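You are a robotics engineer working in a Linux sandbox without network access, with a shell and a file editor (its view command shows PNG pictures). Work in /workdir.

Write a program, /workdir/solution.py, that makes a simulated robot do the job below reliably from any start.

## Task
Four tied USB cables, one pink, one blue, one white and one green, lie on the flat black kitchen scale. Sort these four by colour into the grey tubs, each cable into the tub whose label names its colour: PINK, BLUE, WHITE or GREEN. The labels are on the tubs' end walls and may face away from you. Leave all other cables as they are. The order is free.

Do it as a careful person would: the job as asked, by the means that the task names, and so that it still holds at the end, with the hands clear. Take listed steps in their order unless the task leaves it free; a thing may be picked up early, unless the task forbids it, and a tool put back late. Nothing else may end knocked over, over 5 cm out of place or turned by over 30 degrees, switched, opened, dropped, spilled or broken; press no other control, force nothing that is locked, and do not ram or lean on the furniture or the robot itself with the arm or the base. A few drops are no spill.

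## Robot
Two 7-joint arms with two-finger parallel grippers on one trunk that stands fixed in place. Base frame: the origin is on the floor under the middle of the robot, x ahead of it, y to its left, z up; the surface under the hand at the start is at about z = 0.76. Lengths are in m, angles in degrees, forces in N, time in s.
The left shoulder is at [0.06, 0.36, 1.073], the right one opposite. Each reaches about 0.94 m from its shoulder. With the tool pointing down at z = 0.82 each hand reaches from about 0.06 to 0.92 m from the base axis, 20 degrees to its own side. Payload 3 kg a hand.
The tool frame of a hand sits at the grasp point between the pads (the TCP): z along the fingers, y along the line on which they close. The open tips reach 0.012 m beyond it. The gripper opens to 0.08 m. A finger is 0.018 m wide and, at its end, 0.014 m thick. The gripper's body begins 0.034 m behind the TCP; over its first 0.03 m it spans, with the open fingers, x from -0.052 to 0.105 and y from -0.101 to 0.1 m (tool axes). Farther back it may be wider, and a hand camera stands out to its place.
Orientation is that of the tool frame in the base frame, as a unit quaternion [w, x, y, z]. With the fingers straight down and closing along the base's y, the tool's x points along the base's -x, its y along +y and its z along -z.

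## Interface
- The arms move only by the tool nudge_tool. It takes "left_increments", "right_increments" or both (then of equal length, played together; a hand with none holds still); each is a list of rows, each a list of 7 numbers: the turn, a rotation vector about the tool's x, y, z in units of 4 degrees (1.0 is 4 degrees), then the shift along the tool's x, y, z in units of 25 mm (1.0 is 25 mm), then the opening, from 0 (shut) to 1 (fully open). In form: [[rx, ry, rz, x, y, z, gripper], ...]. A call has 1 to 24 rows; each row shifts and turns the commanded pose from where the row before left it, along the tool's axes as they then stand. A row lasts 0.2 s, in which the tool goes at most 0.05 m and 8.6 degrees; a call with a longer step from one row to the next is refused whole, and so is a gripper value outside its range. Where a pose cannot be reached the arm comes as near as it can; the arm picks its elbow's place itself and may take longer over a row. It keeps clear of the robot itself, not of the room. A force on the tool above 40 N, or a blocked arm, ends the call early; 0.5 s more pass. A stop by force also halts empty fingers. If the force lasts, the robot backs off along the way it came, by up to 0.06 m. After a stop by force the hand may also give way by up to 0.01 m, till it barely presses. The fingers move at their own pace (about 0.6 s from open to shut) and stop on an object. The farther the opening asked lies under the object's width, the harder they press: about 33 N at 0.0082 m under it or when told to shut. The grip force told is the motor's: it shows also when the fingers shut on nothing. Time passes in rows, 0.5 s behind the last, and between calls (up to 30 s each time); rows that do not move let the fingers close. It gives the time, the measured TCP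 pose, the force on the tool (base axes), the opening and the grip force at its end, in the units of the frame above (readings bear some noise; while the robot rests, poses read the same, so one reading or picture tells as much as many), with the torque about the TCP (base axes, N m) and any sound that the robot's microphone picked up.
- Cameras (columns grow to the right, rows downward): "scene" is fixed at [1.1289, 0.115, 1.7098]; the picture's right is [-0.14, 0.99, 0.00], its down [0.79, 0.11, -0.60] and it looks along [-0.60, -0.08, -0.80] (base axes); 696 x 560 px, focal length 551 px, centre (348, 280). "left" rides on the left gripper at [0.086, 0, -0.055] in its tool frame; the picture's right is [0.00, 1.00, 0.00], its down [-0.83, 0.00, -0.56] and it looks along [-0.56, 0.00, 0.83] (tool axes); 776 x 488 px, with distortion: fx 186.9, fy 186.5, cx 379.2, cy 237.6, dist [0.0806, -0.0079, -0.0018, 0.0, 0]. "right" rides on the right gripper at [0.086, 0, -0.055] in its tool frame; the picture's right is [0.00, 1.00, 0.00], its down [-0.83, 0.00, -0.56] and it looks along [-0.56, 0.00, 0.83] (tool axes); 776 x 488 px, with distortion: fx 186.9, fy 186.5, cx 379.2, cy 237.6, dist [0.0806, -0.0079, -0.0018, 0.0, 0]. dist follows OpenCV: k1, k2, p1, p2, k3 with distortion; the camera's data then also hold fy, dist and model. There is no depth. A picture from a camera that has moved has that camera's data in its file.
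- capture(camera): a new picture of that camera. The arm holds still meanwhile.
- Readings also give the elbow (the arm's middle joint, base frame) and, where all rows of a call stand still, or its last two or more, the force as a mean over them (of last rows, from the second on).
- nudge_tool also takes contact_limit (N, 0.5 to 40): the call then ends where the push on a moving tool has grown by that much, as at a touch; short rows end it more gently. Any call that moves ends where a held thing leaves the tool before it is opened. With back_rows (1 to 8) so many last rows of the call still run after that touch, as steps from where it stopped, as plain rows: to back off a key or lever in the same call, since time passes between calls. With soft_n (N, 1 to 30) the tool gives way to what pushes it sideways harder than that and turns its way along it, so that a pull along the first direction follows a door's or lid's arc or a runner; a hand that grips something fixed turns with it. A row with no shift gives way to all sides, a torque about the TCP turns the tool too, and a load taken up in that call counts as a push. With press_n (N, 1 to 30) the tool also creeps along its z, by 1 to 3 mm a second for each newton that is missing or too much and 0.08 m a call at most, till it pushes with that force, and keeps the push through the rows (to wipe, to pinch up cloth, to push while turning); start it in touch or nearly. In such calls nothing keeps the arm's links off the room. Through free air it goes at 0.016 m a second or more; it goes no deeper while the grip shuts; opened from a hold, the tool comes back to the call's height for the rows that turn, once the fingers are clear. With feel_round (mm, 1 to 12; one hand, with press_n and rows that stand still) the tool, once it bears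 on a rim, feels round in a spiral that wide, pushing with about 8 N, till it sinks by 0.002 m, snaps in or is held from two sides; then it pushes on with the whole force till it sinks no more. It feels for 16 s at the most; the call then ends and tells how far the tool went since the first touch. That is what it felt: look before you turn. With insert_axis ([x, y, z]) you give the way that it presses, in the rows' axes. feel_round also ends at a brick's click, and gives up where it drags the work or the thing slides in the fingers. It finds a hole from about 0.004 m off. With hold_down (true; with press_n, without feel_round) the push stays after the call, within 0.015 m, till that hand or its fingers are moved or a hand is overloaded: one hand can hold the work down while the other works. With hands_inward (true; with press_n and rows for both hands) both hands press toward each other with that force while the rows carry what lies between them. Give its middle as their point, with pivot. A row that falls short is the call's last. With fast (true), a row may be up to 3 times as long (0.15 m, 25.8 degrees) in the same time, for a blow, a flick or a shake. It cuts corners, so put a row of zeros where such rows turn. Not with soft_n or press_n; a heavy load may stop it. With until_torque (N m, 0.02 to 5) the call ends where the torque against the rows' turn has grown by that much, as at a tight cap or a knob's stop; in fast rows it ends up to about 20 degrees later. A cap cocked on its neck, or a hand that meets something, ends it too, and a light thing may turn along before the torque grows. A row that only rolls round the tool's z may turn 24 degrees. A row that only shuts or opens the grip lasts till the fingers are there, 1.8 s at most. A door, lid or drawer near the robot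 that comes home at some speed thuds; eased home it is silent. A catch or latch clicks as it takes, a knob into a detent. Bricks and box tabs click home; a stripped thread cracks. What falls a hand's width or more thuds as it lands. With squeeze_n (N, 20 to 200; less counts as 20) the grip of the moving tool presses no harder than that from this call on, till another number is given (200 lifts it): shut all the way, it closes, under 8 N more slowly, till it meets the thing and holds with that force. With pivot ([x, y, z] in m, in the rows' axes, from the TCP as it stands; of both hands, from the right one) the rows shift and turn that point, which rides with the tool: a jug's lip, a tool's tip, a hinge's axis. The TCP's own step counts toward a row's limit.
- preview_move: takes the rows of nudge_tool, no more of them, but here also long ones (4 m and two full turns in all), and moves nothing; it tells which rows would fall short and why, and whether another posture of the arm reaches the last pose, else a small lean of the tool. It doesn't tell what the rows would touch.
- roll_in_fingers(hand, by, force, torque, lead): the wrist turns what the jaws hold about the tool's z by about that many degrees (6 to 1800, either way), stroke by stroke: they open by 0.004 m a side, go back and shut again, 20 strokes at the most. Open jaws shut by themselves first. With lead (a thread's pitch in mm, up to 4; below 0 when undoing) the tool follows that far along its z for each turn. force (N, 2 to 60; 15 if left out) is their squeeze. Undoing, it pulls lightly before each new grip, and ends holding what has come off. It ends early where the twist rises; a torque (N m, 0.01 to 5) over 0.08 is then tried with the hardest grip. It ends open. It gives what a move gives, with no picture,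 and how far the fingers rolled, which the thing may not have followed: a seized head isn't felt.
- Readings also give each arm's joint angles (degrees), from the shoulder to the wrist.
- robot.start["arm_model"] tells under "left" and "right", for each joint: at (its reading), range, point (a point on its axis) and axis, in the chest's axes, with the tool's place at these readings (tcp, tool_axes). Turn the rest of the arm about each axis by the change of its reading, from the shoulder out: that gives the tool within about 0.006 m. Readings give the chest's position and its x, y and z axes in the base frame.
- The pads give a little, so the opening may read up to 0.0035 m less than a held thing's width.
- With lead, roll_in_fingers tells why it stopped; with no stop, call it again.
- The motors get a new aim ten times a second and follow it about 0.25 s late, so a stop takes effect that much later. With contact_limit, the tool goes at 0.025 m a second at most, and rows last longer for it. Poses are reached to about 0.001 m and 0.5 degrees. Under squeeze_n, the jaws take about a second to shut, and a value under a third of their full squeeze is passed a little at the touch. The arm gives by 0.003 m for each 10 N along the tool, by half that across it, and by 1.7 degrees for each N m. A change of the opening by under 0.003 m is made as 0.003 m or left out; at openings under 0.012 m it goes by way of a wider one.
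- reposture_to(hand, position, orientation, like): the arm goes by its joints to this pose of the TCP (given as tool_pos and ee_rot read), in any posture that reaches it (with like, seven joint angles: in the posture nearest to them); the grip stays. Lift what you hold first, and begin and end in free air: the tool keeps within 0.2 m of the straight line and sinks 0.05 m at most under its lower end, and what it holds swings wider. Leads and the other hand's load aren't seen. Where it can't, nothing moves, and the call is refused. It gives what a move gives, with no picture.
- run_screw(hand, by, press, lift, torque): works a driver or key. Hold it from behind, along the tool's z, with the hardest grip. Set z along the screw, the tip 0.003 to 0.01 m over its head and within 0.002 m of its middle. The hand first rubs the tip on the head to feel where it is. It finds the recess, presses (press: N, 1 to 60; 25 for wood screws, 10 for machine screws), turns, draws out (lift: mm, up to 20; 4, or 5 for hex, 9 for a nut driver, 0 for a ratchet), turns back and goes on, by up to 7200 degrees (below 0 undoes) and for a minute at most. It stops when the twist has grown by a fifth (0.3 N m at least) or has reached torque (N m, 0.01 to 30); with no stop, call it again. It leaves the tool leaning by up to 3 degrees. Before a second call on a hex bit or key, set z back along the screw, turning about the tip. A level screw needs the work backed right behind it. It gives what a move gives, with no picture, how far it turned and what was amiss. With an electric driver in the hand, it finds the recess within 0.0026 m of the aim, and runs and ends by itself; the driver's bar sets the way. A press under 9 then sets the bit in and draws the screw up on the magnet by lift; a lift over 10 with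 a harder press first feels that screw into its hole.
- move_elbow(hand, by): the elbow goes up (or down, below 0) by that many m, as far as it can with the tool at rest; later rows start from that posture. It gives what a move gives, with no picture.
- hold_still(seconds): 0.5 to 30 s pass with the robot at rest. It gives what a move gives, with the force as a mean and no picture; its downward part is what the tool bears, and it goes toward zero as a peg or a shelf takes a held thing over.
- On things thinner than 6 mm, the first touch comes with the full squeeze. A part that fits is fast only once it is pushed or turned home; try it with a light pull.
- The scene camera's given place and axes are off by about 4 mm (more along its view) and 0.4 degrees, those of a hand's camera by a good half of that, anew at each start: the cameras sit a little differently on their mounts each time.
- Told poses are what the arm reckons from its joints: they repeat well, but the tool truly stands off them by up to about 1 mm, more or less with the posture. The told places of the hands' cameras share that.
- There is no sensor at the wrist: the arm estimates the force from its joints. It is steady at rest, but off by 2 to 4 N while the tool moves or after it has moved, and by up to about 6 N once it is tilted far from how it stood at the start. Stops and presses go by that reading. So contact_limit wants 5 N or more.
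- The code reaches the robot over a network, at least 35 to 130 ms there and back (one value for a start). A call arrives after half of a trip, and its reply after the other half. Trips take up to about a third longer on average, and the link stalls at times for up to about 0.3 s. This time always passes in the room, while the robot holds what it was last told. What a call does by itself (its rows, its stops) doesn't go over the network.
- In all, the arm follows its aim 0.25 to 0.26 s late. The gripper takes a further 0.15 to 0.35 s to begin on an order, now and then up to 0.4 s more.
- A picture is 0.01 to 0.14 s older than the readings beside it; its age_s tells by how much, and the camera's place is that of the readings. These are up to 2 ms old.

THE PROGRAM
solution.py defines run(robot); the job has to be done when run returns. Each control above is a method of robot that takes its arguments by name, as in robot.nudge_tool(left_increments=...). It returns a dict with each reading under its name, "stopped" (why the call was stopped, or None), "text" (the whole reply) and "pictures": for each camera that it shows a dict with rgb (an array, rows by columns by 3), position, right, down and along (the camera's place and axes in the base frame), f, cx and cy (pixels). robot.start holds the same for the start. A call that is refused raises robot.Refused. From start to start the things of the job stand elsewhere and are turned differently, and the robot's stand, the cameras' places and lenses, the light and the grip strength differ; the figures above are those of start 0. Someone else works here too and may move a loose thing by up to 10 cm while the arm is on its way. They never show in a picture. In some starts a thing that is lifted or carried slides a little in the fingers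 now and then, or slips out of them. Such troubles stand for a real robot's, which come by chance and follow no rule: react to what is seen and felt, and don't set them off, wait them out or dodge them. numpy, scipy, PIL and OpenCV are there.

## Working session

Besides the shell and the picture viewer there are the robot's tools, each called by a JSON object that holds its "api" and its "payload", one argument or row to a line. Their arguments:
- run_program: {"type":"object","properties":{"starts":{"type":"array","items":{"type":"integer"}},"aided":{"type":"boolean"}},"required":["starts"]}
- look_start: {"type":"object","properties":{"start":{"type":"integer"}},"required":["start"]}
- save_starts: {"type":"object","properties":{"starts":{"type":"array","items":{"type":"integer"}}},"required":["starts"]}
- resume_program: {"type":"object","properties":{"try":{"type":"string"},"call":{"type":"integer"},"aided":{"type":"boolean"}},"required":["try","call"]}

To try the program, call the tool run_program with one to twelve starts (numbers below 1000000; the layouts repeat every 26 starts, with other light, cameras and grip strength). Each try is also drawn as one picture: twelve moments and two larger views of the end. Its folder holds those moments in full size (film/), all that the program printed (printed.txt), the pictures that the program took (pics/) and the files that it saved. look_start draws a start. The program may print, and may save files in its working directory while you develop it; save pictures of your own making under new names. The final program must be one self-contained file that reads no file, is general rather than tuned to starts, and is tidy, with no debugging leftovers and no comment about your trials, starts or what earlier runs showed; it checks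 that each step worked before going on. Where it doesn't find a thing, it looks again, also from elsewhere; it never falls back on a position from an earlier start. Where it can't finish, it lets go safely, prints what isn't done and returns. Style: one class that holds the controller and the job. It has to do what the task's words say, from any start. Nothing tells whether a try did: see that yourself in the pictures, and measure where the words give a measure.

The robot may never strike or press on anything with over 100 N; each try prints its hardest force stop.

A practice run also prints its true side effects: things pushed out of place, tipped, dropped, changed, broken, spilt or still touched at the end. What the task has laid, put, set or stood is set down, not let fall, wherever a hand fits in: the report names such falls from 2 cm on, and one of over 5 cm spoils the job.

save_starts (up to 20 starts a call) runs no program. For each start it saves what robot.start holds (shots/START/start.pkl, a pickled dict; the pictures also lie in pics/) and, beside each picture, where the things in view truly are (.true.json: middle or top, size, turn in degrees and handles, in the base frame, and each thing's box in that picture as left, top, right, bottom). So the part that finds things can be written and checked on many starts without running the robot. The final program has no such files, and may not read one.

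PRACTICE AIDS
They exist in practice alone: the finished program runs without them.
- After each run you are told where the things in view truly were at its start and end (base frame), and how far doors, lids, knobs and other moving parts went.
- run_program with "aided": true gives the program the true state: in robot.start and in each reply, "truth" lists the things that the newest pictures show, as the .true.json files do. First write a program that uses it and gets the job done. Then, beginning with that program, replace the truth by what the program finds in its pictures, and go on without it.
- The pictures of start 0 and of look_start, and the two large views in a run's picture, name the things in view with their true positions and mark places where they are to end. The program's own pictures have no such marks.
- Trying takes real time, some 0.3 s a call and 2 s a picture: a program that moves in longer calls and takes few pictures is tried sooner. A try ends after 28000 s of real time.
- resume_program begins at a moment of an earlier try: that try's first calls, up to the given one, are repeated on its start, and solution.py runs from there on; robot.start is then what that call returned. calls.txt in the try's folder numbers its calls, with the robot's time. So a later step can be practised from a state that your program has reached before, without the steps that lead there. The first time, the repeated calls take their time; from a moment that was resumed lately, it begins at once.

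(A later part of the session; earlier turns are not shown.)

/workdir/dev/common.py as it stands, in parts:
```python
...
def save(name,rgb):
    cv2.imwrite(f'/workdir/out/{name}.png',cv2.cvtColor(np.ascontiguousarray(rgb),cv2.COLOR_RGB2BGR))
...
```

```bash
cd /workdir/dev; ls; cat build.sh; wc main.py; sed -n 1,330p main.py
```

```text
D.pkl
build.sh
common.py
drop.py
harness.py
lab.pkl
main.py
main_v1.py
mkres.py
res.py
rows.pkl
t10.py
t11.py
t12.py
t13.py
t14.py
t15.py
t16.py
t17.py
t18.py
t19.py
t20.py
t21.py
t3.py
t30.py
t31.py
t4.py
t5.py
t6.py
t7.py
t8.py
t9.py
t_tub.py
t_tub2.py
tubset.pkl
tubset.py
v0.py
vis.py
#!/bin/sh
cd /workdir/dev; cat main.py "$@" > ../solution.py; python3 -m pyflakes main.py 2>/dev/null; python3 -m py_compile ../solution.py
  872  5213 41562 main.py
"""Sorts the four tied cables on the kitchen scale into the tubs labelled with their colours."""
import itertools
from types import SimpleNamespace as Thing

import cv2
import numpy as np
from scipy.spatial.transform import Rotation

COLOURS = ('pink', 'blue', 'white', 'green')
HANDS = ('left', 'right')
SIDE = {'left': 1, 'right': -1}
UP = np.array([0.0, 0.0, 1.0])

# The bench and the things on it, in metres. A cable's place is the middle of its tie.
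BENCH = 0.76
WORK_MIDDLE, WORK_HALF = (0.66, 0.0), (0.25, 0.62)
SCALE_LENGTH, SCALE_WIDTH, SCALE_TOP = 0.22, 0.17, BENCH + 0.018
TUB_LENGTH, TUB_WIDTH, TUB_HEIGHT, TUB_CORNER, TEXT_WIDTH = 0.149, 0.104, 0.045, 0.008, 0.057
TUB_FLOOR, RIM = BENCH + 0.004, BENCH + TUB_HEIGHT
CABLE_LENGTH, CABLE_WIDTH, WAIST, TIE_HEIGHT = 0.118, 0.038, 0.019, 0.012
TINTS = {'pink': (0.2, 0.06), 'blue': (-0.04, 0.15), 'white': (0.01, -0.025), 'green': (-0.23, -0.08)}

# The robot. A hand's yaw is the bearing from its camera to its fingers.
SHOULDER, UPRIGHT_REACH, WRIST_LENGTH = np.array([0.06, 0.36, 0.0]), 0.79, 0.2
WRIST_MIDDLE, WRIST_SWING = -67.5, 127.5
CAMERA_BACK, CAMERA_UP = 0.086, 0.055
FULL_OPENING, FINGERTIP, FINGER_WIDTH, FINGER_THICKNESS, FINGER_FLARE = 0.08, 0.012, 0.018, 0.014, 0.27
PAD_FACE, PAD_BACK, PAD_HEEL, PAD_TOE = 0.009, 0.0091, -0.0054, 0.0093
ROW_SHIFT, ROW_TURN = 0.04, 7.5

# Poses and openings for the job.
PARK = np.array([0.5, 0.42, 1.05])
OVERVIEW, HOVER, CLEAR = BENCH + 0.26, BENCH + 0.13, RIM + 0.03
WIDE, NARROW, TIGHT = 0.04, 0.03, 0.024

# Bold sans-serif capitals: advance, then the middle lines of the strokes, on a cap height of 69.
LETTERS = {
    'B': (72, [14, 63, 14, 5, 44, 5, 57, 10, 60, 20, 56, 31, 42, 36, 14, 36],
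          [14, 63, 43, 63, 54, 59, 56, 50, 52, 40, 42, 36]),
    'E': (67, [56, 63, 14, 63, 14, 6, 58, 6], [14, 35, 53, 35]),
    'G': (78, [65, 53, 55, 62, 40, 64, 22, 58, 12, 44, 12, 28, 19, 12, 39, 5, 54, 8, 64, 14, 64, 31, 46, 31]),
    'H': (72, [14, 0, 14, 69], [58, 0, 58, 69], [14, 35, 58, 35]),
    'I': (28, [14, 0, 14, 69]),
    'K': (72, [14, 0, 14, 69], [61, 69, 16, 24], [35, 38, 63, 0]),
    'L': (61, [14, 69, 14, 6, 53, 6]),
    'N': (72, [13, 0, 13, 69], [15, 66, 57, 3], [59, 0, 59, 69]),
    'P': (67, [14, 0, 14, 63, 42, 63, 52, 59, 56, 47, 52, 35, 41, 30, 14, 30]),
    'R': (72, [14, 0, 14, 63, 44, 63, 55, 59, 59, 48, 55, 36, 43, 32, 14, 32], [42, 30, 62, 0]),
    'T': (61, [6, 63, 55, 63], [30, 63, 30, 0]),
    'U': (72, [13, 69, 13, 26, 19, 10, 36, 5, 52, 10, 59, 26, 59, 69]),
    'W': (94, [8, 69, 26, 0, 47, 69, 68, 0, 87, 69]),
}


# Geometry

def heading(degrees):
    angle = np.radians(degrees)
    return np.array([np.cos(angle), np.sin(angle), 0.0])


def bearing(vector):
    return np.degrees(np.arctan2(vector[1], vector[0]))


def wrap(degrees, period=360):
    return (degrees + period / 2) % period - period / 2


def apart(a, b):
    return float(np.hypot(a[0] - b[0], a[1] - b[1]))


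def at_height(point, z):
    return np.array([point[0], point[1], z])


def agree(a, b, distance, degrees):
    return apart(a.place, b.place) < distance and abs(wrap(a.yaw - b.yaw, 180)) < degrees


def relative(thing, points):
    """Where points lie along and across a thing."""
    offsets = points - thing.place
    return offsets @ heading(thing.yaw), offsets @ heading(thing.yaw + 90)


def inside(box, points, margin=0.0):
    """Which points lie within the outline of a box: a thing with a length, a width and its place at its top."""
    along, across = relative(box, points)
    return (np.abs(along) < box.length / 2 + margin) & (np.abs(across) < box.width / 2 + margin)


def meets_edge(box, place, yaw, length, width):
    """Whether the edge of a box runs through a level rectangle around place."""
    along, across = np.mgrid[-0.5:0.5:11j, -0.5:0.5:11j][..., None]
    points = place + along * length * heading(yaw) + across * width * heading(yaw + 90)
    return inside(box, points, 0.001).any() and not inside(box, points, -0.003).all()


def has_room(boxes, place, yaw, level, opening, flare=FINGER_FLARE):
    """Whether fingers that reach down to level keep off the edges of all boxes."""
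    for box in boxes:
        depth = box.place[2] - level
        span = opening + 2 * (FINGER_THICKNESS + flare * depth)
        if depth > 0.003 and meets_edge(box, place, yaw, FINGER_WIDTH + 0.004, span):
            return False
    return True


def triangulate(a, b):
    """Where the lines of sight to two sightings come nearest, and the gap between them there."""
    first, second = a.place - a.eye, b.place - b.eye
    s, t = np.linalg.lstsq(np.column_stack([first, -second]), b.eye - a.eye, rcond=None)[0]
    p, q = a.eye + s * first, b.eye + t * second
    return (p + q) / 2, np.linalg.norm(p - q)


def tool_pose(reading, hand):
    w, x, y, z = reading[hand + '_ee_rot']
    return np.array(reading[hand + '_tool_pos'], float), Rotation.from_quat([x, y, z, w])


def lean(hand, place):
    """The outward tilt, as a rotation vector, without which the arm would not reach place."""
    out = at_height(place - SHOULDER * [1, SIDE[hand], 1], 0)
    distance = np.linalg.norm(out)
    return np.cross(out / distance, UP) * np.arcsin(np.clip((distance - UPRIGHT_REACH) / WRIST_LENGTH, 0, 0.6))


def fingers_down(hand, place, yaw):
    return Rotation.from_rotvec(lean(hand, place)) * Rotation.from_euler('yz', [180, yaw], degrees=True)


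# Pictures

def prepare(picture, reading, camera, holding=False, error=(0, 0, 0)):
    """A picture, white-balanced on the bench, with what tells where the hand blocks the view."""
    view = dict(picture, camera=camera, holding=holding, rgb=np.float32(picture['rgb']))
    if camera in HANDS:
        view['tcp'], rotation = tool_pose(reading, camera)
        view['axes'], view['opening'] = rotation.as_matrix(), reading[camera + '_opening']
        view['position'] = picture['position'] + view['axes'] @ error
    rgb, seen = sample(view, plane(at_height(WORK_MIDDLE, BENCH), WORK_HALF, 0.005))
    grey = log_grey(rgb[seen])
    cast = np.exp(np.median(np.log(rgb[seen] + 12) - grey[:, None], 0))
    view['bench'], view['glare'] = np.percentile(grey, 35), 260 / cast - 12
    view['rgb'] = np.float32((view['rgb'] + 12) / cast - 12).clip(0)
    return view


def project(view, points):
    """Pixel columns and rows of points, and whether the camera can see them."""
    rays = points - view['position']
    depth = rays @ view['along']
    x, y = (rays @ view[axis] / np.maximum(depth, 1e-3) for axis in ('right', 'down'))
    k1, k2, p1, p2, k3 = view.get('dist', np.zeros(5))
    r2 = np.minimum(x * x + y * y, 6.0)
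    gain = 1 + r2 * (k1 + r2 * (k2 + r2 * k3))
    u = view['f'] * (x * gain + 2 * p1 * x * y + p2 * (r2 + 2 * x * x)) + view['cx'] - 0.5
    v = view.get('fy', view['f']) * (y * gain + p1 * (r2 + 2 * y * y) + 2 * p2 * x * y) + view['cy'] - 0.5
    height, width = view['rgb'].shape[:2]
    seen = (depth > 0.01) & (u > 1) & (u < width - 2) & (v > 1) & (v < height - 2)
    if view['camera'] in HANDS:
        seen &= ~behind_hand(view, rays)
    return np.float32(u), np.float32(v), seen


def behind_hand(view, rays):
    """Which rays of a hand camera end on the gripper or on the cable that it holds."""
    eye = (view['position'] - view['tcp']) @ view['axes']
    dx, dy, dz = np.moveaxis(rays @ view['axes'], -1, 0)
    reach = (0.011 - eye[0]) / np.minimum(dx, -1e-6)
    side, depth = np.abs(eye[1] + reach * dy) - view['opening'] / 2, eye[2] + reach * dz
    inner, outer = -0.003 - 0.1 * view['opening'], np.interp(depth, (-0.02, -0.003), (0.029, 0.017))
    hidden = (reach < 1) & ((depth < 0.013) & (side > inner) & (side < outer) | (depth < -0.028))
    if view['holding']:
        reach = (0.004 - eye[2]) / np.maximum(dz, 1e-6)
        hidden |= (reach < 1) & (np.abs(eye[0] + reach * dx) < 0.064) & (np.abs(eye[1] + reach * dy) < 0.023)
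    return hidden


def sample(view, points):
    u, v, seen = project(view, points)
    return cv2.remap(view['rgb'], u, v, cv2.INTER_LINEAR), seen


def plane(centre, half, step):
    """A level grid of points: rows along x, columns along y."""
    nx, ny = (int(round(h / step)) for h in half)
    x, y = np.mgrid[-nx:nx + 1, -ny:ny + 1] * step
    return np.dstack([x, y, np.zeros_like(x)]) + centre


def blur(image, sigma, sigma_down=0):
    return cv2.GaussianBlur(image, (0, 0), sigma, sigmaY=sigma_down)


def log_grey(rgb):
    return np.log(rgb.mean(-1) + 12)


def erode(mask, radius):
    return cv2.erode(np.uint8(mask), np.ones((2 * radius + 1,) * 2, np.uint8)) > 0


def peaks(score, radius, floor, count):
    """Row and column of the highest local maxima."""
    highest = cv2.dilate(score, np.ones((2 * radius + 1,) * 2, np.uint8))
    rows, cols = np.nonzero((score >= highest) & (score > floor))
    best = np.argsort(-score[rows, cols])[:count]
    return list(zip(rows[best], cols[best]))


def mount_error(view):
    """How far a hand camera sits off its told place (tool axes), from where the pads' edges show, or None."""
    t = np.linspace(0.1, 0.9, 9)[:, None]
    grey, black = [], []
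    for side in (-1, 1):
        heel = np.array([PAD_FACE, side * (view['opening'] / 2 + PAD_BACK), PAD_HEEL])
        length = np.array([0, 0, PAD_TOE - PAD_HEEL])
        for edge, to_grey in ((heel + t * length, [0, side * 0.0008, 0]),
                              (heel - t * [2 * PAD_FACE, 0, 0], [0, side * 0.0006, -0.0006]),
                              (heel + length + t[::2] * [0, side * 0.005, 0], [0, 0, -0.001])):
            grey.append(edge + to_grey)
            black.append(edge - to_grey)
    error, score = np.zeros(3), 0
    for step, n in ((0.001, 10), (0.00025, 5)):
        errors = error + step * (np.indices((2 * n + 1,) * 3).reshape(3, -1).T - n)
        light, dark = (log_grey(sample(view, (np.vstack(edges) - errors[:, None]) @ view['axes'].T + view['tcp'])[0])
                       for edges in (grey, black))
        scores = np.tanh((light - dark) / 0.7).mean(1)
        error, score = errors[np.argmax(scores)], scores.max()
    return error if score > 0.6 else None


# Tubs and their labels

def rim_outline(yaw, step, radius):
    """A tub's rim as a thin line, seen from above in the middle of a square picture."""
    around = np.radians(np.arange(5, 360, 10))
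    outward = np.column_stack([np.cos(around), np.sin(around)])
    points = np.sign(outward) * (np.array([TUB_LENGTH, TUB_WIDTH]) / 2 - TUB_CORNER) + (TUB_CORNER - 0.0005) * outward
    pixels = points @ np.array([heading(yaw), heading(yaw + 90)])[:, 1::-1] / step + radius
    outline = np.zeros((2 * radius + 1,) * 2, np.uint8)
    cv2.polylines(outline, [np.int32(np.rint(16 * pixels))], True, 255, 1, cv2.LINE_AA, 4)
    return np.float32(outline / outline.sum())


def match_rims(view, centre, half, step, yaws, count, leeway):
    """The poses within half of centre where a rim's outline runs best along bright lines in the view.

    Leeway (0 to 1) tells how far it is forgiven that a part of the outline is out of view.
    """
    radius = int(0.095 / step)
    grid = plane(at_height(centre, RIM), np.add(half, radius * step), step)
    rgb, seen = sample(view, grid)
    grey, seen = log_grey(rgb), np.float32(erode(seen, 2))
    lines = np.tanh((blur(grey, 0.6) - blur(grey, 2.0)) / 0.07) * seen
    scores = []
    for yaw in yaws:
        outline = rim_outline(yaw, step, radius)
        bright, shown = (cv2.matchTemplate(image, outline, cv2.TM_CCORR) for image in (lines, seen))
        scores.append(bright / (1 - leeway * (1 - shown)))
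    best, turn = np.max(scores, 0), np.argmax(scores, 0)
    return [Thing(place=grid[i + radius, j + radius], yaw=yaws[turn[i, j]], length=TUB_LENGTH, width=TUB_WIDTH,
                  score=best[i, j], eye=view['position']) for i, j in peaks(best, int(0.025 / step), -1, count)]


def find_tubs(view, centre, half, count, floor, leeway=0.75):
    """Up to count tubs around centre whose rims score above floor; a tub's yaw is its long axis."""
    tubs = []
    for rough in match_rims(view, centre, half, 0.002, np.arange(0.0, 180, 3), count, leeway):
        step = np.clip(np.linalg.norm(rough.place - rough.eye) / view['f'], 0.001, 0.0022)
        tubs += match_rims(view, rough.place, (0.014, 0.014), step, rough.yaw + np.arange(-3.0, 4), 1, leeway)
    return [tub for tub in tubs if tub.score > floor]


def word_ink(word):
    """The word in ink on a blank strip, cut to its letters."""
    ink, left = np.zeros((70, 400), np.uint8), 10
    for letter in word.upper():
        advance, *strokes = LETTERS[letter]
        lines = [np.int32(np.reshape(stroke, (-1, 2)) * [1, -1] + [left, 69]) for stroke in strokes]
        cv2.polylines(ink, lines, False, 1, 12)
        left += advance
    used = np.flatnonzero(ink.any(0))
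    return np.float32(ink[:, used[0]:used[-1] + 1])


def read_wall(view, tub, end):
    """How well each colour's name fits the end wall that faces tub.yaw + end; None if it is out of view."""
    normal, along, step = heading(tub.yaw + end), heading(tub.yaw + end + 90), 0.001
    middle = at_height(tub.place, BENCH + TUB_HEIGHT / 2) + normal * TUB_LENGTH / 2
    down, across = np.mgrid[-21:22, -42:43] * step
    points = middle + across[..., None] * along - down[..., None] * UP
    u, v, seen = project(view, points)
    if (view['position'] - middle) @ normal < 0.012 or not seen[12:-12, 12:-12].all():
        return None
    pixel = [1 / np.hypot(np.gradient(u, axis=axis), np.gradient(v, axis=axis))[21, 42] for axis in (1, 0)]
    softness = np.hypot(0.5, np.multiply(0.55, pixel))

    def strokes(image):
        return image - blur(image, 4.0, 0.01)

    written = strokes(blur(log_grey(sample(view, points)[0]), 0.6))
    fits = dict.fromkeys(COLOURS, 0.0)
    for colour in COLOURS:
        word = word_ink(colour)
        for extra, stretch, slant in itertools.product((-2, 0, 2), (0.85, 1, 1.2), (-0.15, 0, 0.15)):
            scale = (TEXT_WIDTH / step + extra) / word.shape[1]
            size = (69, int(70 * scale * stretch) + 5)
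            warp = np.float32([[scale, slant * scale, 0], [0, scale * stretch, 0]])
            warp[:, 2] = (np.array(size) - 1) / 2 - warp[:, :2] @ (np.array(word.shape[::-1]) / 2)
            model = strokes(blur(-cv2.warpAffine(blur(word, 0.5 / scale), warp, size), *softness))
            fits[colour] = max(fits[colour], cv2.matchTemplate(written, model, cv2.TM_CCOEFF_NORMED).max())
    return fits


# Cables

def find_cables(view, centre, half):
    """Tied cables around centre, each placed as if its tie lay at the height of centre."""
    step, reach = 0.001, 62
    grid = plane(centre, np.add(half, reach * step), step)
    rgb, seen = sample(view, grid)
    red, green, blue = np.moveaxis(np.log(blur(rgb, 0.8) + 12), -1, 0)
    orange = np.minimum(red - blue, 1.6 * (red - green) + 0.1) * seen
    spots = blur(orange, 2.0) - blur(orange, 7.0)
    cables = []
```

```bash
cd /workdir/dev; sed -n 331,900p main.py
```

```text
    for i, j in peaks(spots[reach:-reach, reach:-reach], 21, 0.14, 40):
        window = np.s_[i:i + 2 * reach + 1, j:j + 2 * reach + 1]
        tie = measure_tie(grid[window], orange[window])
        cable = tie and measure_cable(view, tie, grid[window], rgb[window], seen[window])
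        if cable:
            cables.append(cable)
    return cables


def measure_tie(grid, orange):
    """The orange band in the middle of a top view, with the direction across it, or None."""
    middle = grid.shape[0] // 2
    peak = orange[middle - 2:middle + 3, middle - 2:middle + 3].max()
    band = (orange > 0.55 * peak) & (np.linalg.norm(grid - grid[middle, middle], axis=-1) < 0.025)
    parts = cv2.connectedComponents(np.uint8(~erode(~band, 2)))[1]
    band &= parts == parts[middle, middle]
    if peak < 0.3 or band.sum() < 12:
        return None
    weights = orange[band] - 0.55 * peak
    spreads, axes = np.linalg.eigh(np.cov(grid[band][:, :2].T, aweights=weights))
    thickness, length = np.sqrt(12 * np.maximum(spreads, 0))
    if thickness > 0.0085 or length < 0.007:
        return None
    return Thing(place=np.average(grid[band], 0, weights), yaw=bearing(axes[:, 0]))


def measure_cable(view, tie, grid, rgb, seen):
    """The bundle that spreads to both sides of a tie, with its direction and colour, or None."""
    logs, grey = np.log(rgb + 12), log_grey(rgb)
    texture = np.minimum(np.abs(blur(grey, 0.7) - blur(grey, 2.5)) / 0.12, 1)
    best, yaw, cord = 0.5, None, None
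    for turn in np.arange(-30, 31, 2.0):
        along, across = np.abs(relative(Thing(place=tie.place, yaw=tie.yaw + turn), grid))
        waist = seen & (along > 0.006) & (along < 0.022) & (across < 0.007)
        beside = seen & (along < 0.014) & (across > 0.015) & (across < 0.024)
        lobes = seen & (along > 0.006) & (along < 0.056) & (across < np.minimum(0.006 + 0.28 * along, 0.017))
        if min(waist.sum(), beside.sum()) < 100:
            continue
        ground = np.median(logs[beside], 0)
        contrast = logs[waist].mean(0) - ground
        alike = np.clip((logs[lobes] - ground) @ contrast / (contrast @ contrast + 0.1), 0, 1)
        score = alike.mean() + texture[lobes].mean()
        if score > best:
            best, yaw, cord = score, tie.yaw + turn, waist
    if cord is None:
        return None
    unclipped = cord & (rgb < view['glare']).all(-1)
    if unclipped.sum() > 20:
        cord = unclipped
    lit = logs[cord & (grey >= np.median(grey[cord]))]
    tint = np.median(lit - lit[:, 1:2], 0)[::2]
    miss, colour = min((np.linalg.norm(tint - TINTS[colour]), colour) for colour in COLOURS)
    if miss > 0.09 or lit.mean() < view['bench'] + (0.35 if colour == 'white' else 0):
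        return None
    overhead = apart(view['position'], tie.place) < 0.5 * (view['position'][2] - tie.place[2]) < 0.1
    return Thing(place=tie.place, yaw=tie.yaw if overhead else yaw, colour=colour, eye=view['position'])


def cables_on_scale(sightings):
    """By colour, the cables that two views together place at the height of the scale's top."""
    raised = {colour: [] for colour in COLOURS}
    for a, b in itertools.combinations(sightings, 2):
        if a.colour == b.colour and apart(a.eye, b.eye) > 0.15 and apart(a.place, b.place) < 0.05:
            place, gap = triangulate(a, b)
            if gap < 0.008 and abs(place[2] - TIE_HEIGHT - SCALE_TOP) < 0.009:
                raised[a.colour].append(Thing(place=(a.place + b.place) / 2, yaw=a.yaw, colour=a.colour))

    def spread(cables):
        return sum(apart(a.place, b.place) for a, b in itertools.combinations(cables, 2))

    together = min(itertools.product(*filter(None, raised.values())), key=spread)
    return {cable.colour: cable for cable in together}


def scale_under(cables):
    """The scale, as the row of cables on it shows it: they lie across it, from end to end."""
    middle = np.mean([cable.place for cable in cables], 0)
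    across = bearing(sum(heading(2 * cable.yaw) for cable in cables)) / 2
    return Thing(place=at_height(middle, SCALE_TOP), yaw=across + 90, length=SCALE_LENGTH, width=SCALE_WIDTH)


def lies_in(cable, tub):
    """Whether the whole cable lies within the tub's walls, with its tie under the rim."""
    ends = cable.place + np.outer((-0.5, 0.5), heading(cable.yaw)) * CABLE_LENGTH
    return inside(tub, ends, 0.003).all() and cable.place[2] < RIM - 0.008


class CableSorter:
    """Controls both arms and does the job."""

    def __init__(self, robot):
        self.robot = robot
        self.reading = robot.start
        self.openings = dict.fromkeys(HANDS, FULL_OPENING)
        self.mount_errors = {hand: [] for hand in HANDS}
        self.parked = set()
        self.scale = None
        self.tubs = []
        self.labelled = {}
        self.cables = {}
        self.other_cables = []
        self.sorted = set()
        self.carries = 0
        self.slides = dict.fromkeys(COLOURS, 0)

    # Moving

    def tcp(self, hand):
        return tool_pose(self.reading, hand)[0]

    def yaw(self, hand):
        middle = SIDE[hand] * WRIST_MIDDLE
        return middle + wrap(bearing(tool_pose(self.reading, hand)[1].apply([-1, 0, 0])) - middle)

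    def wrist_yaw(self, hand, yaw, period=180):
        """Of the yaws that differ from this one by whole periods, the nearest that the wrist can take."""
        middle, now = SIDE[hand] * WRIST_MIDDLE, self.yaw(hand)
        wanted = middle + wrap(yaw - middle, period) + period * np.arange(-1, 2)
        possible = np.clip(wanted, middle - WRIST_SWING, middle + WRIST_SWING)
        return possible[np.argmin(100 * np.abs(wanted - possible) + np.abs(possible - now))]

    def rows(self, hand, place, yaw):
        """Rows for a straight move from where the tool stands."""
        start, rotation = tool_pose(self.reading, hand)
        start_yaw = self.yaw(hand)
        askew = (fingers_down(hand, start, start_yaw).inv() * rotation).as_rotvec()
        shares = np.linspace(0, 1, 41)[:, None]
        leans = [lean(hand, point) for point in start + shares * (place - start)]
        leaning = 40 * np.linalg.norm(np.diff(leans, axis=0), axis=1).max() + np.linalg.norm(askew)
        turning = abs(yaw - start_yaw) + np.degrees(leaning)
        count = int(max(np.linalg.norm(place - start) / ROW_SHIFT, turning / ROW_TURN)) + 1
        step, rows = (place - start) / count, []
        for i in range(1, count + 1):
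            following = (fingers_down(hand, start + i * step, start_yaw + (yaw - start_yaw) * i / count)
                         * Rotation.from_rotvec(askew * (1 - i / count)))
            turn = (rotation.inv() * following).as_rotvec(degrees=True) / 4
            shift = rotation.inv().apply(step) / 0.025
            rows.append([*turn.tolist(), *shift.tolist(), self.openings[hand] / FULL_OPENING])
            rotation = following
        return rows

    def move(self, hand, place, yaw=None, **limits):
        """Takes the tool straight to place; false if it was stopped or could not get there."""
        yaw = self.yaw(hand) if yaw is None else yaw
        self.parked.discard(hand)
        for _ in range(3):
            rows = self.rows(hand, place, yaw)
            for first in range(0, len(rows), 24):
                self.reading = self.robot.nudge_tool(**{hand + '_increments': rows[first:first + 24]}, **limits)
                if self.reading['stopped']:
                    return False
            miss = np.linalg.norm(self.tcp(hand) - place)
            if miss < 0.0025 and abs(self.yaw(hand) - yaw) < 1.5:
                break
        return miss < 0.006

    def rise(self, hand, z):
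        """Goes straight up to z, unless the tool is that high already."""
        return self.tcp(hand)[2] > z - 0.003 or self.move(hand, at_height(self.tcp(hand), z))

    def set_opening(self, hand, opening):
        self.openings[hand] = float(opening)
        self.reading = self.robot.nudge_tool(**{hand + '_increments': [[0] * 6 + [float(opening) / FULL_OPENING]]})

    def holding(self, hand):
        return self.openings[hand] == 0 and self.reading[hand + '_opening'] > 0.003

    def park(self, hand):
        if hand not in self.parked:
            self.rise(hand, HOVER)
            self.move(hand, PARK * [1, SIDE[hand], 1], 0)
            self.parked.add(hand)

    def hand_for(self, place):
        """The hand on that side of the bench, with the other one out of its way."""
        hand, other = HANDS if place[1] > 0 else HANDS[::-1]
        self.park(other)
        return hand

    # Looking

    def view(self, picture, camera):
        if camera not in HANDS:
            return prepare(picture, self.reading, camera)
        errors = self.mount_errors[camera]
        if len(errors) < 5 and self.reading[camera + '_opening'] > 0.035 and self.tcp(camera)[2] > RIM:
            error = mount_error(prepare(picture, self.reading, camera))
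            if error is not None:
                errors.append(error)
        return prepare(picture, self.reading, camera, self.holding(camera), np.median(errors or [np.zeros(3)], 0))

    def look(self, camera):
        return self.view(self.robot.capture(camera=camera)['pictures'][camera], camera)

    def look_from(self, hand, eye, yaw):
        """A picture with the hand's camera at eye, or as near to it as the arm gets."""
        self.rise(hand, CLEAR)
        self.move(hand, eye + CAMERA_BACK * heading(yaw) - CAMERA_UP * UP, yaw)
        return self.look(hand)

    def overviews(self, hand, place):
        """Pictures of the surroundings of place from higher up, from one side after another."""
        for turn, back in ((0, 0.06), (-70, 0.06), (50, 0.1)):
            yaw = SIDE[hand] * turn
            yield self.look_from(hand, at_height(place, OVERVIEW) - back * heading(yaw), yaw)

    def follow_tub(self, view, tub):
        """Takes the tub's pose from the view, also if it has been moved; false if the view does not show it."""
        found = [seen for seen in find_tubs(view, tub.place, (0.12, 0.12), 4, 0.72)
                 if all(apart(seen.place, other.place) > 0.07 for other in self.tubs if other is not tub)]
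        if found:
            seen = max(found, key=lambda seen: seen.score - apart(seen.place, tub.place))
            tub.place, tub.yaw = seen.place, tub.yaw + wrap(seen.yaw - tub.yaw, 180)
        return bool(found)

    def search_tub(self, hand, tub):
        return any(self.follow_tub(view, tub) for view in self.overviews(hand, tub.place))

    def sight_cable(self, view, colour, reach=0.12):
        """The cable of this colour that the view shows nearest to its last known place, or None."""
        last = self.cables[colour].place
        found = [cable for cable in find_cables(view, last, (reach, reach)) if cable.colour == colour
                 and all(apart(cable.place, other.place) > 0.04 for other in self.other_cables)]
        return min(found, key=lambda cable: apart(cable.place, last), default=None)

    def search_cable(self, hand, colour):
        """Looks for a cable farther afield and notes where it shows; false if it shows nowhere."""
        def views():
            yield from self.overviews(hand, self.cables[colour].place)
            self.park(hand)
            yield from (self.look(camera) for camera in HANDS + ('scene',))

        for view in views():
            cable = self.sight_cable(view, colour, 0.3)
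            if cable:
                self.cables[colour] = cable
                return True
        return False

    def locate(self, hand, colour):
        """Measures a cable from two close looks, until that confirms where it was taken to be.

        Gives the view from above the cable, or None if the cable was not found.
        """
        self.openings[hand] = WIDE
        for _ in range(6):
            last = self.cables[colour]
            yaw = self.wrist_yaw(hand, last.yaw)
            hover = max(HOVER, last.place[2] + 0.09) + CAMERA_UP
            view = self.look_from(hand, at_height(last.place, hover) - 0.045 * heading(yaw), yaw)
            above = self.sight_cable(view, colour)
            if not above:
                if not self.search_cable(hand, colour):
                    return None
                continue
            self.cables[colour] = above
            if not agree(above, last, 0.025, 25):
                continue
            yaw = self.wrist_yaw(hand, above.yaw)
            self.move(hand, at_height(above.place, max(CLEAR, last.place[2] + 0.045)), yaw)
            near = self.sight_cable(self.look(hand), colour, 0.05)
            if near:
                place, gap = triangulate(above, near)
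                if gap < 0.004 and BENCH < place[2] < RIM + 0.03:
                    above.place = place
                    if apart(place, last.place) < 0.012 and abs(place[2] - last.place[2]) < 0.005:
                        return view
        return None

    # The job

    def survey(self):
        """Finds the tubs and the cables on the scale, from further places while any is missing."""
        def views():
            for hand in HANDS:
                yield self.view(self.robot.start['pictures'][hand], hand)
            for x, y in ((0.62, 0.1), (0.62, -0.1), (0.62, -0.33), (0.62, 0.33), (0.5, 0.15), (0.5, -0.15)):
                place = np.array([x, y, OVERVIEW + 0.08])
                yield self.look_from(self.hand_for(place), place - 0.06 * heading(0), 0)

        outlines, sightings, used = [], [], []
        for view in views():
            used.append(view)
            outlines += find_tubs(view, WORK_MIDDLE, WORK_HALF, 8, 0.65, leeway=0)
            sightings += find_cables(view, at_height(WORK_MIDDLE, SCALE_TOP + TIE_HEIGHT), (0.35, 0.35))
            self.tubs = []
            for tub in sorted(outlines, key=lambda tub: apart(tub.eye, tub.place) / 2 - tub.score):
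                if len(self.tubs) < len(COLOURS) and all(apart(tub.place, t.place) > TUB_WIDTH for t in self.tubs):
                    self.tubs.append(tub)
            self.cables = cables_on_scale(sightings)
            if len(self.tubs) == len(self.cables) == len(COLOURS):
                break
        if self.cables:
            self.scale = scale_under(self.cables.values())
        self.other_cables = [seen for seen in sightings
                             if all(apart(seen.place, cable.place) > 0.08 for cable in self.cables.values())]
        return used

    def read_label(self, view, tub, seen):
        """Reads the end walls of a tub, posed as seen, and notes a colour's name that stands out."""
        for end in (0, 180):
            fits = read_wall(view, seen, end)
            if fits:
                (best, colour), (second, _) = sorted(((fit, name) for name, fit in fits.items()), reverse=True)[:2]
                tub.promise[end] += best - 0.45
                if best > 0.7 and best - second > 0.2 and best > self.labelled.get(colour, (0, None))[0]:
                    self.labelled = {name: entry for name, entry in self.labelled.items() if entry[1] is not tub}
                    self.labelled[colour] = best, tub

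    def unread(self):
        return [tub for tub in self.tubs if all(tub is not known for _, known in self.labelled.values())]

    def inspect_end(self, tub, end, standoff, height):
        """Puts a camera before an end wall and reads it, following the tub if it has been moved."""
        hand = self.hand_for(tub.place)
        for _ in range(3):
            last = Thing(place=tub.place, yaw=tub.yaw)
            eye = at_height(tub.place, RIM + height) + (TUB_LENGTH / 2 + standoff) * heading(tub.yaw + end)
            view = self.look_from(hand, eye, self.wrist_yaw(hand, tub.yaw + end + 180, 360))
            in_view = self.follow_tub(view, tub)
            self.read_label(view, tub, tub)
            if all(tub is not other for other in self.unread()):
                return
            if not in_view:
                self.search_tub(hand, tub)
            if agree(tub, last, 0.015, 10):
                return

    def read_labels(self, views):
        """Tells which tub is which: from the pictures at hand, then from close by."""
        views = views + [self.view(self.robot.start['pictures']['scene'], 'scene')]
        for tub in self.tubs:
            tub.promise = {0: 0.0, 180: 0.0}
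            for view in views:
                for seen in find_tubs(view, tub.place, (0.021, 0.021), 1, 0.6):
                    seen.yaw = tub.yaw + wrap(seen.yaw - tub.yaw, 180)
                    self.read_label(view, tub, seen)
        for standoff, height in ((0.06, 0.1), (0.035, 0.095), (0.1, 0.13)):
            for tub in sorted(self.unread(), key=lambda tub: tub.place[1]):
                for end in sorted(tub.promise, key=tub.promise.get, reverse=True):
                    if any(tub is other for other in self.unread()):
                        self.inspect_end(tub, end, standoff, height)
        missing = set(COLOURS) - set(self.labelled)
        if len(missing) == len(self.unread()) == 1:
            self.labelled[missing.pop()] = 0, self.unread()[0]

    def support(self, cable):
        """The height of the cable's underside at its tie, and whether the cable lies flat."""
        measured, floor = cable.place[2] - TIE_HEIGHT, BENCH
        if any(inside(tub, cable.place) for tub in self.tubs):
            floor = TUB_FLOOR
        elif inside(self.scale, cable.place) and measured > BENCH + 0.007:
            floor = SCALE_TOP
        return (floor, True) if measured < floor + 0.005 else (measured, False)

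    def grips(self, cable):
        """Places and openings to try: a roomy grip near the tie, then one with room for the fingertips alone."""
        boxes, level = self.tubs + [self.scale], self.support(cable)[0]
        places = cable.place + np.outer((0, 0.006, -0.006, 0.012, -0.012), heading(cable.yaw))
        roomy = [(place, opening) for place, opening in itertools.product(places, (WIDE, NARROW))
                 if has_room(boxes, place, cable.yaw, level, opening)]
        tight = [(cable.place, TIGHT)] if has_room(boxes, cable.place, cable.yaw, level, TIGHT, flare=0) else []
        return roomy[:1] + tight

    def pick(self, hand, cable, place, opening):
        """Grips the cable at place; gives how far it may hang below the TCP, or None."""
        level, flat = self.support(cable)
        self.openings[hand], yaw = opening, self.wrist_yaw(hand, cable.yaw)
        z = level + FINGERTIP + 0.0015 + WIDE / 2 * np.linalg.norm(lean(hand, place))
        self.move(hand, at_height(place, self.tcp(hand)[2]), yaw)
        self.move(hand, at_height(place, z), yaw, contact_limit=7)
        if self.tcp(hand)[2] < z + 0.004:
            self.set_opening(hand, 0)
            if 0.008 < self.reading[hand + '_opening'] < 0.028:
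                return self.tcp(hand)[2] - (level if flat else BENCH)
            self.set_opening(hand, opening)
        self.rise(hand, CLEAR)
        return None

    def room_nearby(self, cable):
        """The nearest place to which a cable can slide and where the fingers get around it, or None.

        It keeps to the strip in which the scale stands, off the bench's edge and the things behind.
        """
        def touched(place):
            return np.array([meets_edge(box, place, cable.yaw, CABLE_LENGTH - 0.01, WAIST) for box in boxes])

        boxes = self.tubs + [self.scale]
        boxes += [Thing(place=other.place, yaw=other.yaw, length=CABLE_LENGTH, width=CABLE_WIDTH)
                  for other in self.cables.values() if other is not cable]
        level, at_first = self.support(cable)[0], touched(cable.place)
        for distance, turn in itertools.product(np.arange(0.015, 0.13, 0.01), range(0, 360, 10)):
            way = cable.place + np.outer(np.linspace(0, distance, 8), heading(cable.yaw + turn))
            if (-SCALE_LENGTH / 2 < way[-1][0] - self.scale.place[0] < SCALE_LENGTH / 2 + 0.04
                    and has_room(boxes, way[-1], cable.yaw, level, WIDE + 0.006)
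                    and all((touched(place) <= at_first).all() for place in way)):
                return way[-1]
        return None

    def slide_free(self, hand, cable):
        """Slides a hemmed-in cable clear, with the shut fingers on its tie; false if there is no way to."""
        goal = self.room_nearby(cable)
        yaws = [yaw for yaw in (cable.yaw + 90, cable.yaw) if has_room(self.tubs, cable.place, yaw, cable.place[2], 0)]
        if goal is None or not yaws:
            return False
        self.openings[hand], yaw = 0, self.wrist_yaw(hand, yaws[0])
        z = cable.place[2] + FINGERTIP
        self.move(hand, at_height(cable.place, self.tcp(hand)[2]), yaw)
        self.move(hand, at_height(cable.place, z - 0.01), yaw, contact_limit=5)
        if abs(self.tcp(hand)[2] - z) < 0.008:
            self.move(hand, at_height(goal, self.tcp(hand)[2]), yaw, press_n=6)
            cable.place = at_height(self.tcp(hand), cable.place[2])
        return self.rise(hand, CLEAR)

    def carry(self, hand, colour, place, yaw=None):
        """Moves the held cable, keeping note of where it is; false once it has left the fingers.

        If the fingers come to hold another part of it, it may dangle and catch, so it is laid down there.
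        """
        width = self.reading[hand + '_opening']
        for _ in range(2):
            arrived = self.move(hand, place, yaw)
            self.cables[colour] = Thing(place=at_height(self.tcp(hand), RIM), yaw=self.yaw(hand))
            if not arrived:
                self.reading = self.robot.hold_still(seconds=1)
            if self.holding(hand) and abs(self.reading[hand + '_opening'] - width) > 0.005:
                self.set_down(hand)
            if arrived or not self.holding(hand):
                break
        return self.holding(hand)

    def bring_over(self, hand, colour, tub, z):
        """Holds the cable over the tub's middle; true once two looks in a row show the tub right there.

        The cable travels as it lay, across the narrow gaps between the tubs, and turns only over its own.
        """
        confirmed = 0
        for _ in range(10):
            last = Thing(place=tub.place, yaw=tub.yaw)
            above = at_height(tub.place, z)
            if apart(above, self.tcp(hand)) > TUB_WIDTH / 2 and not self.carry(hand, colour, above):
                return False
            if not self.carry(hand, colour, above, self.wrist_yaw(hand, tub.yaw)):
                return False
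            if confirmed == 2:
                return True
            in_view = self.follow_tub(self.look(hand), tub) or self.search_tub(hand, tub)
            confirmed = confirmed + 1 if in_view and agree(tub, last, 0.007, 5) else 0
        return False

    def set_down(self, hand):
        """Lowers what the hand holds till it bears on something, lets go and rises."""
        lowest = TUB_FLOOR + FINGERTIP - 0.002
        for limit in (6, 9):
            if self.tcp(hand)[2] > lowest + 0.014:
                self.move(hand, at_height(self.tcp(hand), lowest), contact_limit=limit)
        self.set_opening(hand, NARROW)
        self.rise(hand, CLEAR)

    def deliver(self, hand, colour, tub, z):
        """Lifts the gripped cable to z and lays it in the tub, or back in its place if the tub is not found."""
        source, yaw = at_height(self.tcp(hand), z), self.yaw(hand)
        if self.carry(hand, colour, source) and not self.bring_over(hand, colour, tub, z) and self.holding(hand):
            self.carry(hand, colour, source, yaw)
        if self.holding(hand):
            self.cables[colour].place[2] = TUB_FLOOR + TIE_HEIGHT
            self.set_down(hand)

    def lies_sorted(self, view, cable, tub):
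        """Whether the cable lies in the tub, with the tubs around it posed afresh from the view."""
        for near in self.tubs:
            if inside(near, cable.place, 0.05):
                self.follow_tub(view, near)
        return lies_in(cable, tub)

    def sort(self, colour):
        """Gets a cable into its tub; true once the pictures show it lying there."""
        tub = self.labelled[colour][1]
        hand, misses = self.hand_for(tub.place), 0
        for tries_left in reversed(range(7)):
            view = self.locate(hand, colour)
            cable = self.cables[colour]
            if view and self.lies_sorted(view, cable, tub):
                return True
            if not view or not tries_left:
                break
            grips = self.grips(cable)[misses:]
            hang = grips and self.pick(hand, cable, *grips[0])
            misses = misses + 1 if grips and not hang else 0
            if hang:
                self.carries += 1
                self.deliver(hand, colour, tub, CLEAR + hang)
            elif not grips:
                self.slides[colour] += 1
                if self.slides[colour] > 2 or not self.slide_free(hand, cable):
                    break
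        return False

    def sort_all(self):
        """Sorts, the outer tub of each side first, and goes round again till a round changes nothing."""
        def turn(colour):
            y = self.labelled[colour][1].place[1]
            return y < 0, -abs(y)

        order = sorted(set(self.labelled) & set(self.cables), key=turn)
        for _ in range(4):
            carries = self.carries
            self.sorted = {colour for colour in order if self.sort(colour)}
            if self.carries == carries:
                break
            order.reverse()

    def finish(self):
        """Sets down what a hand may still hold, takes both hands clear and tells what is not done."""
        try:
            for hand in HANDS:
                if self.holding(hand):
                    self.set_down(hand)
                self.park(hand)
        except self.robot.Refused as refusal:
            print('Could not take the hands clear:', refusal)
        for colour in COLOURS:
            if colour not in self.cables:
                print(f'Not done: found no {colour} cable on the scale.')
            elif colour not in self.labelled:
                print(f'Not done: found no tub marked {colour.upper()}.')
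            elif colour not in self.sorted:
                print(f'Not done: the {colour} cable is not seen lying in its tub.')
        if len(self.sorted) == len(COLOURS):
            print('Done: each of the four cables lies in its tub.')

    def run(self):
        try:
            self.read_labels(self.survey())
            self.sort_all()
        except self.robot.Refused as refusal:
            print('The robot refused a call:', refusal)
        self.finish()


def run(robot):
    CableSorter(robot).run()
```

```bash
cd /workdir; ls runs | tail -20; ls runs/018_start8 runs/018_start8/film; tail -30 runs/018_start8/printed.txt; awk 'length>120' dev/main.py
```

```text
012_start3
013_start3
014_start0
014_start2
014_start4
014_start5
014_start6
014_start7
015_start0
016_start6
017_start10
017_start12
017_start14
017_start19
017_start8
017_start9
018_start10
018_start14
018_start19
018_start8
runs/018_start8:
calls.txt
film
film.png
log.pkl
pics
printed.txt
solution.py
trace.txt

runs/018_start8/film:
00_0s.png
01_20s.png
02_45s.png
03_62s.png
04_78s.png
05_104s.png
06_124s.png
07_156s.png
08_184s.png
09_215s.png
10_267s.png
11_302s.png
Done: each of the four cables lies in its tub.
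#31 t=46 ('locate', 'pink') !! locate True 5 [0.5521 0.0135 0.7905] -95 ([0.548, 0.016, 0.785], -94.0, 0)
#36 t=52 ('overtub', 'pink') !! stop stopped in row 6 (left hand): the held thing left the tool; the commanded pose is now the measured one [0.6163, 0.2161, 0.8488] 0.0
#36 t=53 ('overtub', 'pink') !! move left [0.644  0.308  0.8485] None calls 1 err [-27.7 -91.9   0.3] [-0.8, 0.4, -0.8]
#39 t=56 ('locate', 'pink') !! moved tub marked BLUE [0.66, 0.152, 0.782] -91.0 [0.661, 0.155, 0.782] -92.0
#47 t=62 ('locate', 'pink') !! locate True 5 [0.5604 0.1003 0.7873] 160 ([0.561, 0.104, 0.779], -21.0, 161)
#50 t=68 ('pick', 'pink') !! pick 0.0303 shift 0.0 0.03 0.02
#82 t=105 ('locate', 'blue') !! moved tub marked BLUE [0.661, 0.156, 0.782] -93.0 [0.661, 0.142, 0.782] -90.0
#88 t=109 ('locate', 'blue') !! locate True 4 [0.6486 0.1374 0.8016] -92 ([0.649, 0.134, 0.794], -92.0, 156)
#116 t=149 ('pick', 'green') !! pick None shift 0.0 0.04 0.04
#123 t=156 ('pick', 'green') !! pick None shift 0.0 0.024 0.024
#127 t=159 ('slide', 'green') !! room [ 0.7183 -0.0015  0.7896] -100 [ 0.7185 -0.0165  0.7896]
#168 t=198 ('locate', 'green') !! locate False 11 [ 0.6859 -0.1982  0.805 ] -98 ([0.685, -0.201, 0.804], -100.0, 87)
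#176 t=204 ('locate', 'white') !! locate True 4 [ 0.673  -0.0087  0.7901] -107 ([0.67, -0.006, 0.785], -107.0, 0)
#192 t=220 ('locate', 'white') !! locate True 4 [ 0.6647 -0.178   0.7967] -130 ([0.664, -0.174, 0.791], -131.0, 26)
#198 t=225 ('pick', 'white') !! pick None shift 0.0 0.04 0.04
#205 t=232 ('pick', 'white') !! pick None shift 0.0 0.024 0.024
#231 t=248 ('locate', 'green') !! locate True 11 [ 0.6908 -0.2006  0.8134] -121 ([0.691, -0.2, 0.804], -122.0, 70)
#234 t=253 ('pick', 'green') !! pick 0.0545 shift 0.0 0.03 0.0125
#238 t=257 ('overtub', 'green') !! moved tub marked WHITE [0.651, -0.182, 0.782] -90.0 [0.662, -0.18, 0.782] -95.0
#253 t=271 ('locate', 'green') !! locate True 4 [ 0.6546 -0.3485  0.7914] -152 ([0.657, -0.347, 0.782], -153.0, 90)
calls 283 pics 91 t 302.4
```

View /workdir/runs/018_start8/film.png

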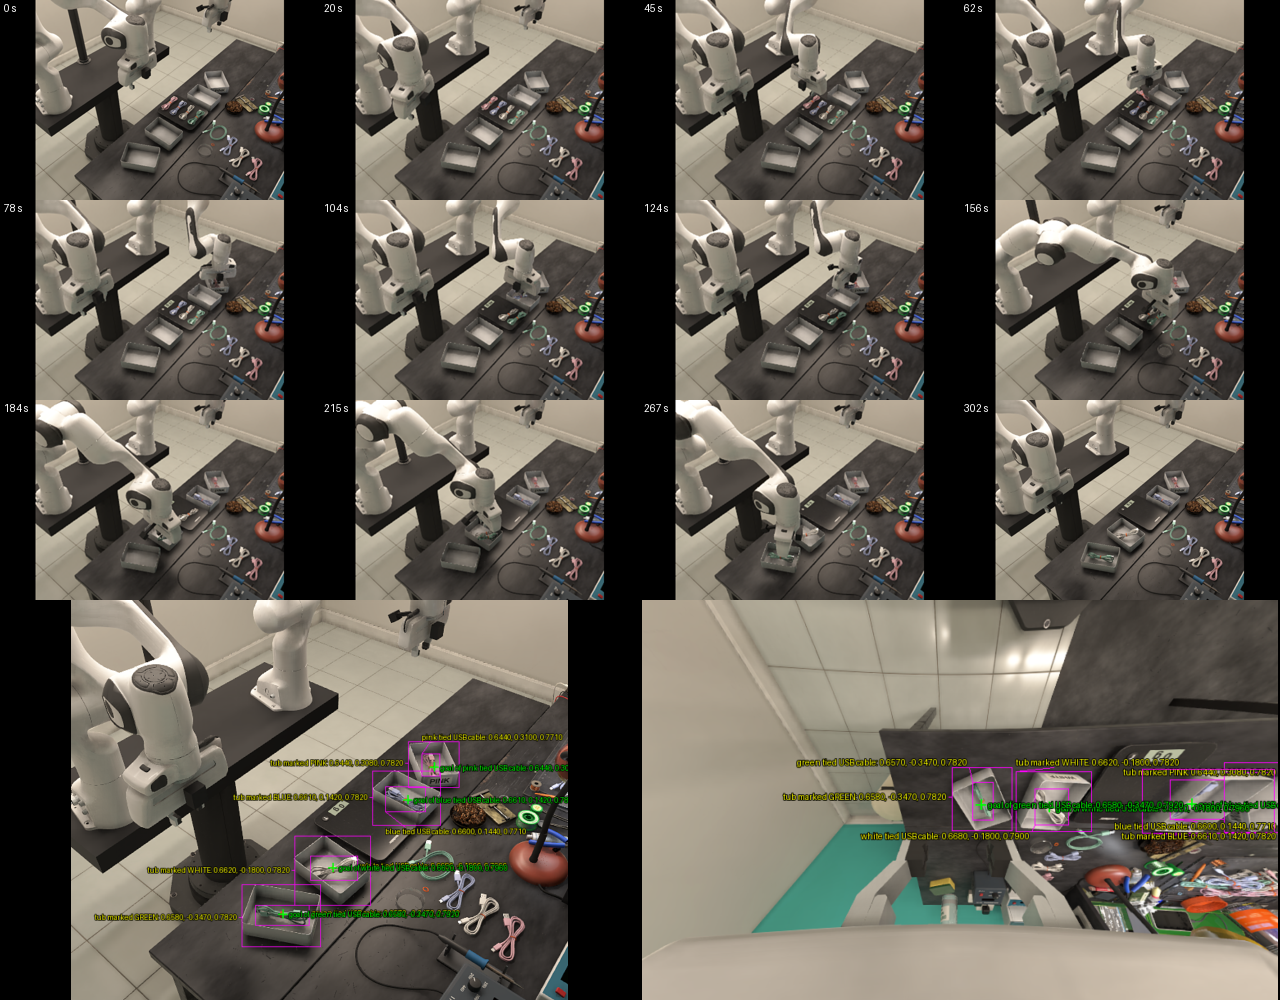

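```bash
cd /workdir; ls runs/018_start8/pics | tail -12; python3 - <<'E'
from PIL import Image
import glob
f=sorted(glob.glob('runs/018_start8/pics/*right.png'))
print(f[-8:])
a=Image.open('runs/018_start8/film/11_302s.png'); print(a.size)
w,h=a.size
c=a.crop((int(w*.33),int(h*.55),int(w*.66),int(h*.9))).resize((700,600),Image.LANCZOS)
im=Image.new('RGB',(1500,1000))
im.paste(c,(0,0))
for k,p in enumerate(f[-4:-2]):
    im.paste(Image.open(p),(710,490*k))
im.save('/tmp/z.png')
E
```

```text
304_left.json
304_left.png
306_left.json
306_left.png
310_right.json
310_right.png
312_right.json
312_right.png
314_right.json
314_right.png
317_right.json
317_right.png
['runs/018_start8/pics/281_right.png', 'runs/018_start8/pics/283_right.png', 'runs/018_start8/pics/285_right.png', 'runs/018_start8/pics/287_right.png', 'runs/018_start8/pics/310_right.png', 'runs/018_start8/pics/312_right.png', 'runs/018_start8/pics/314_right.png', 'runs/018_start8/pics/317_right.png']
(640, 400)
```

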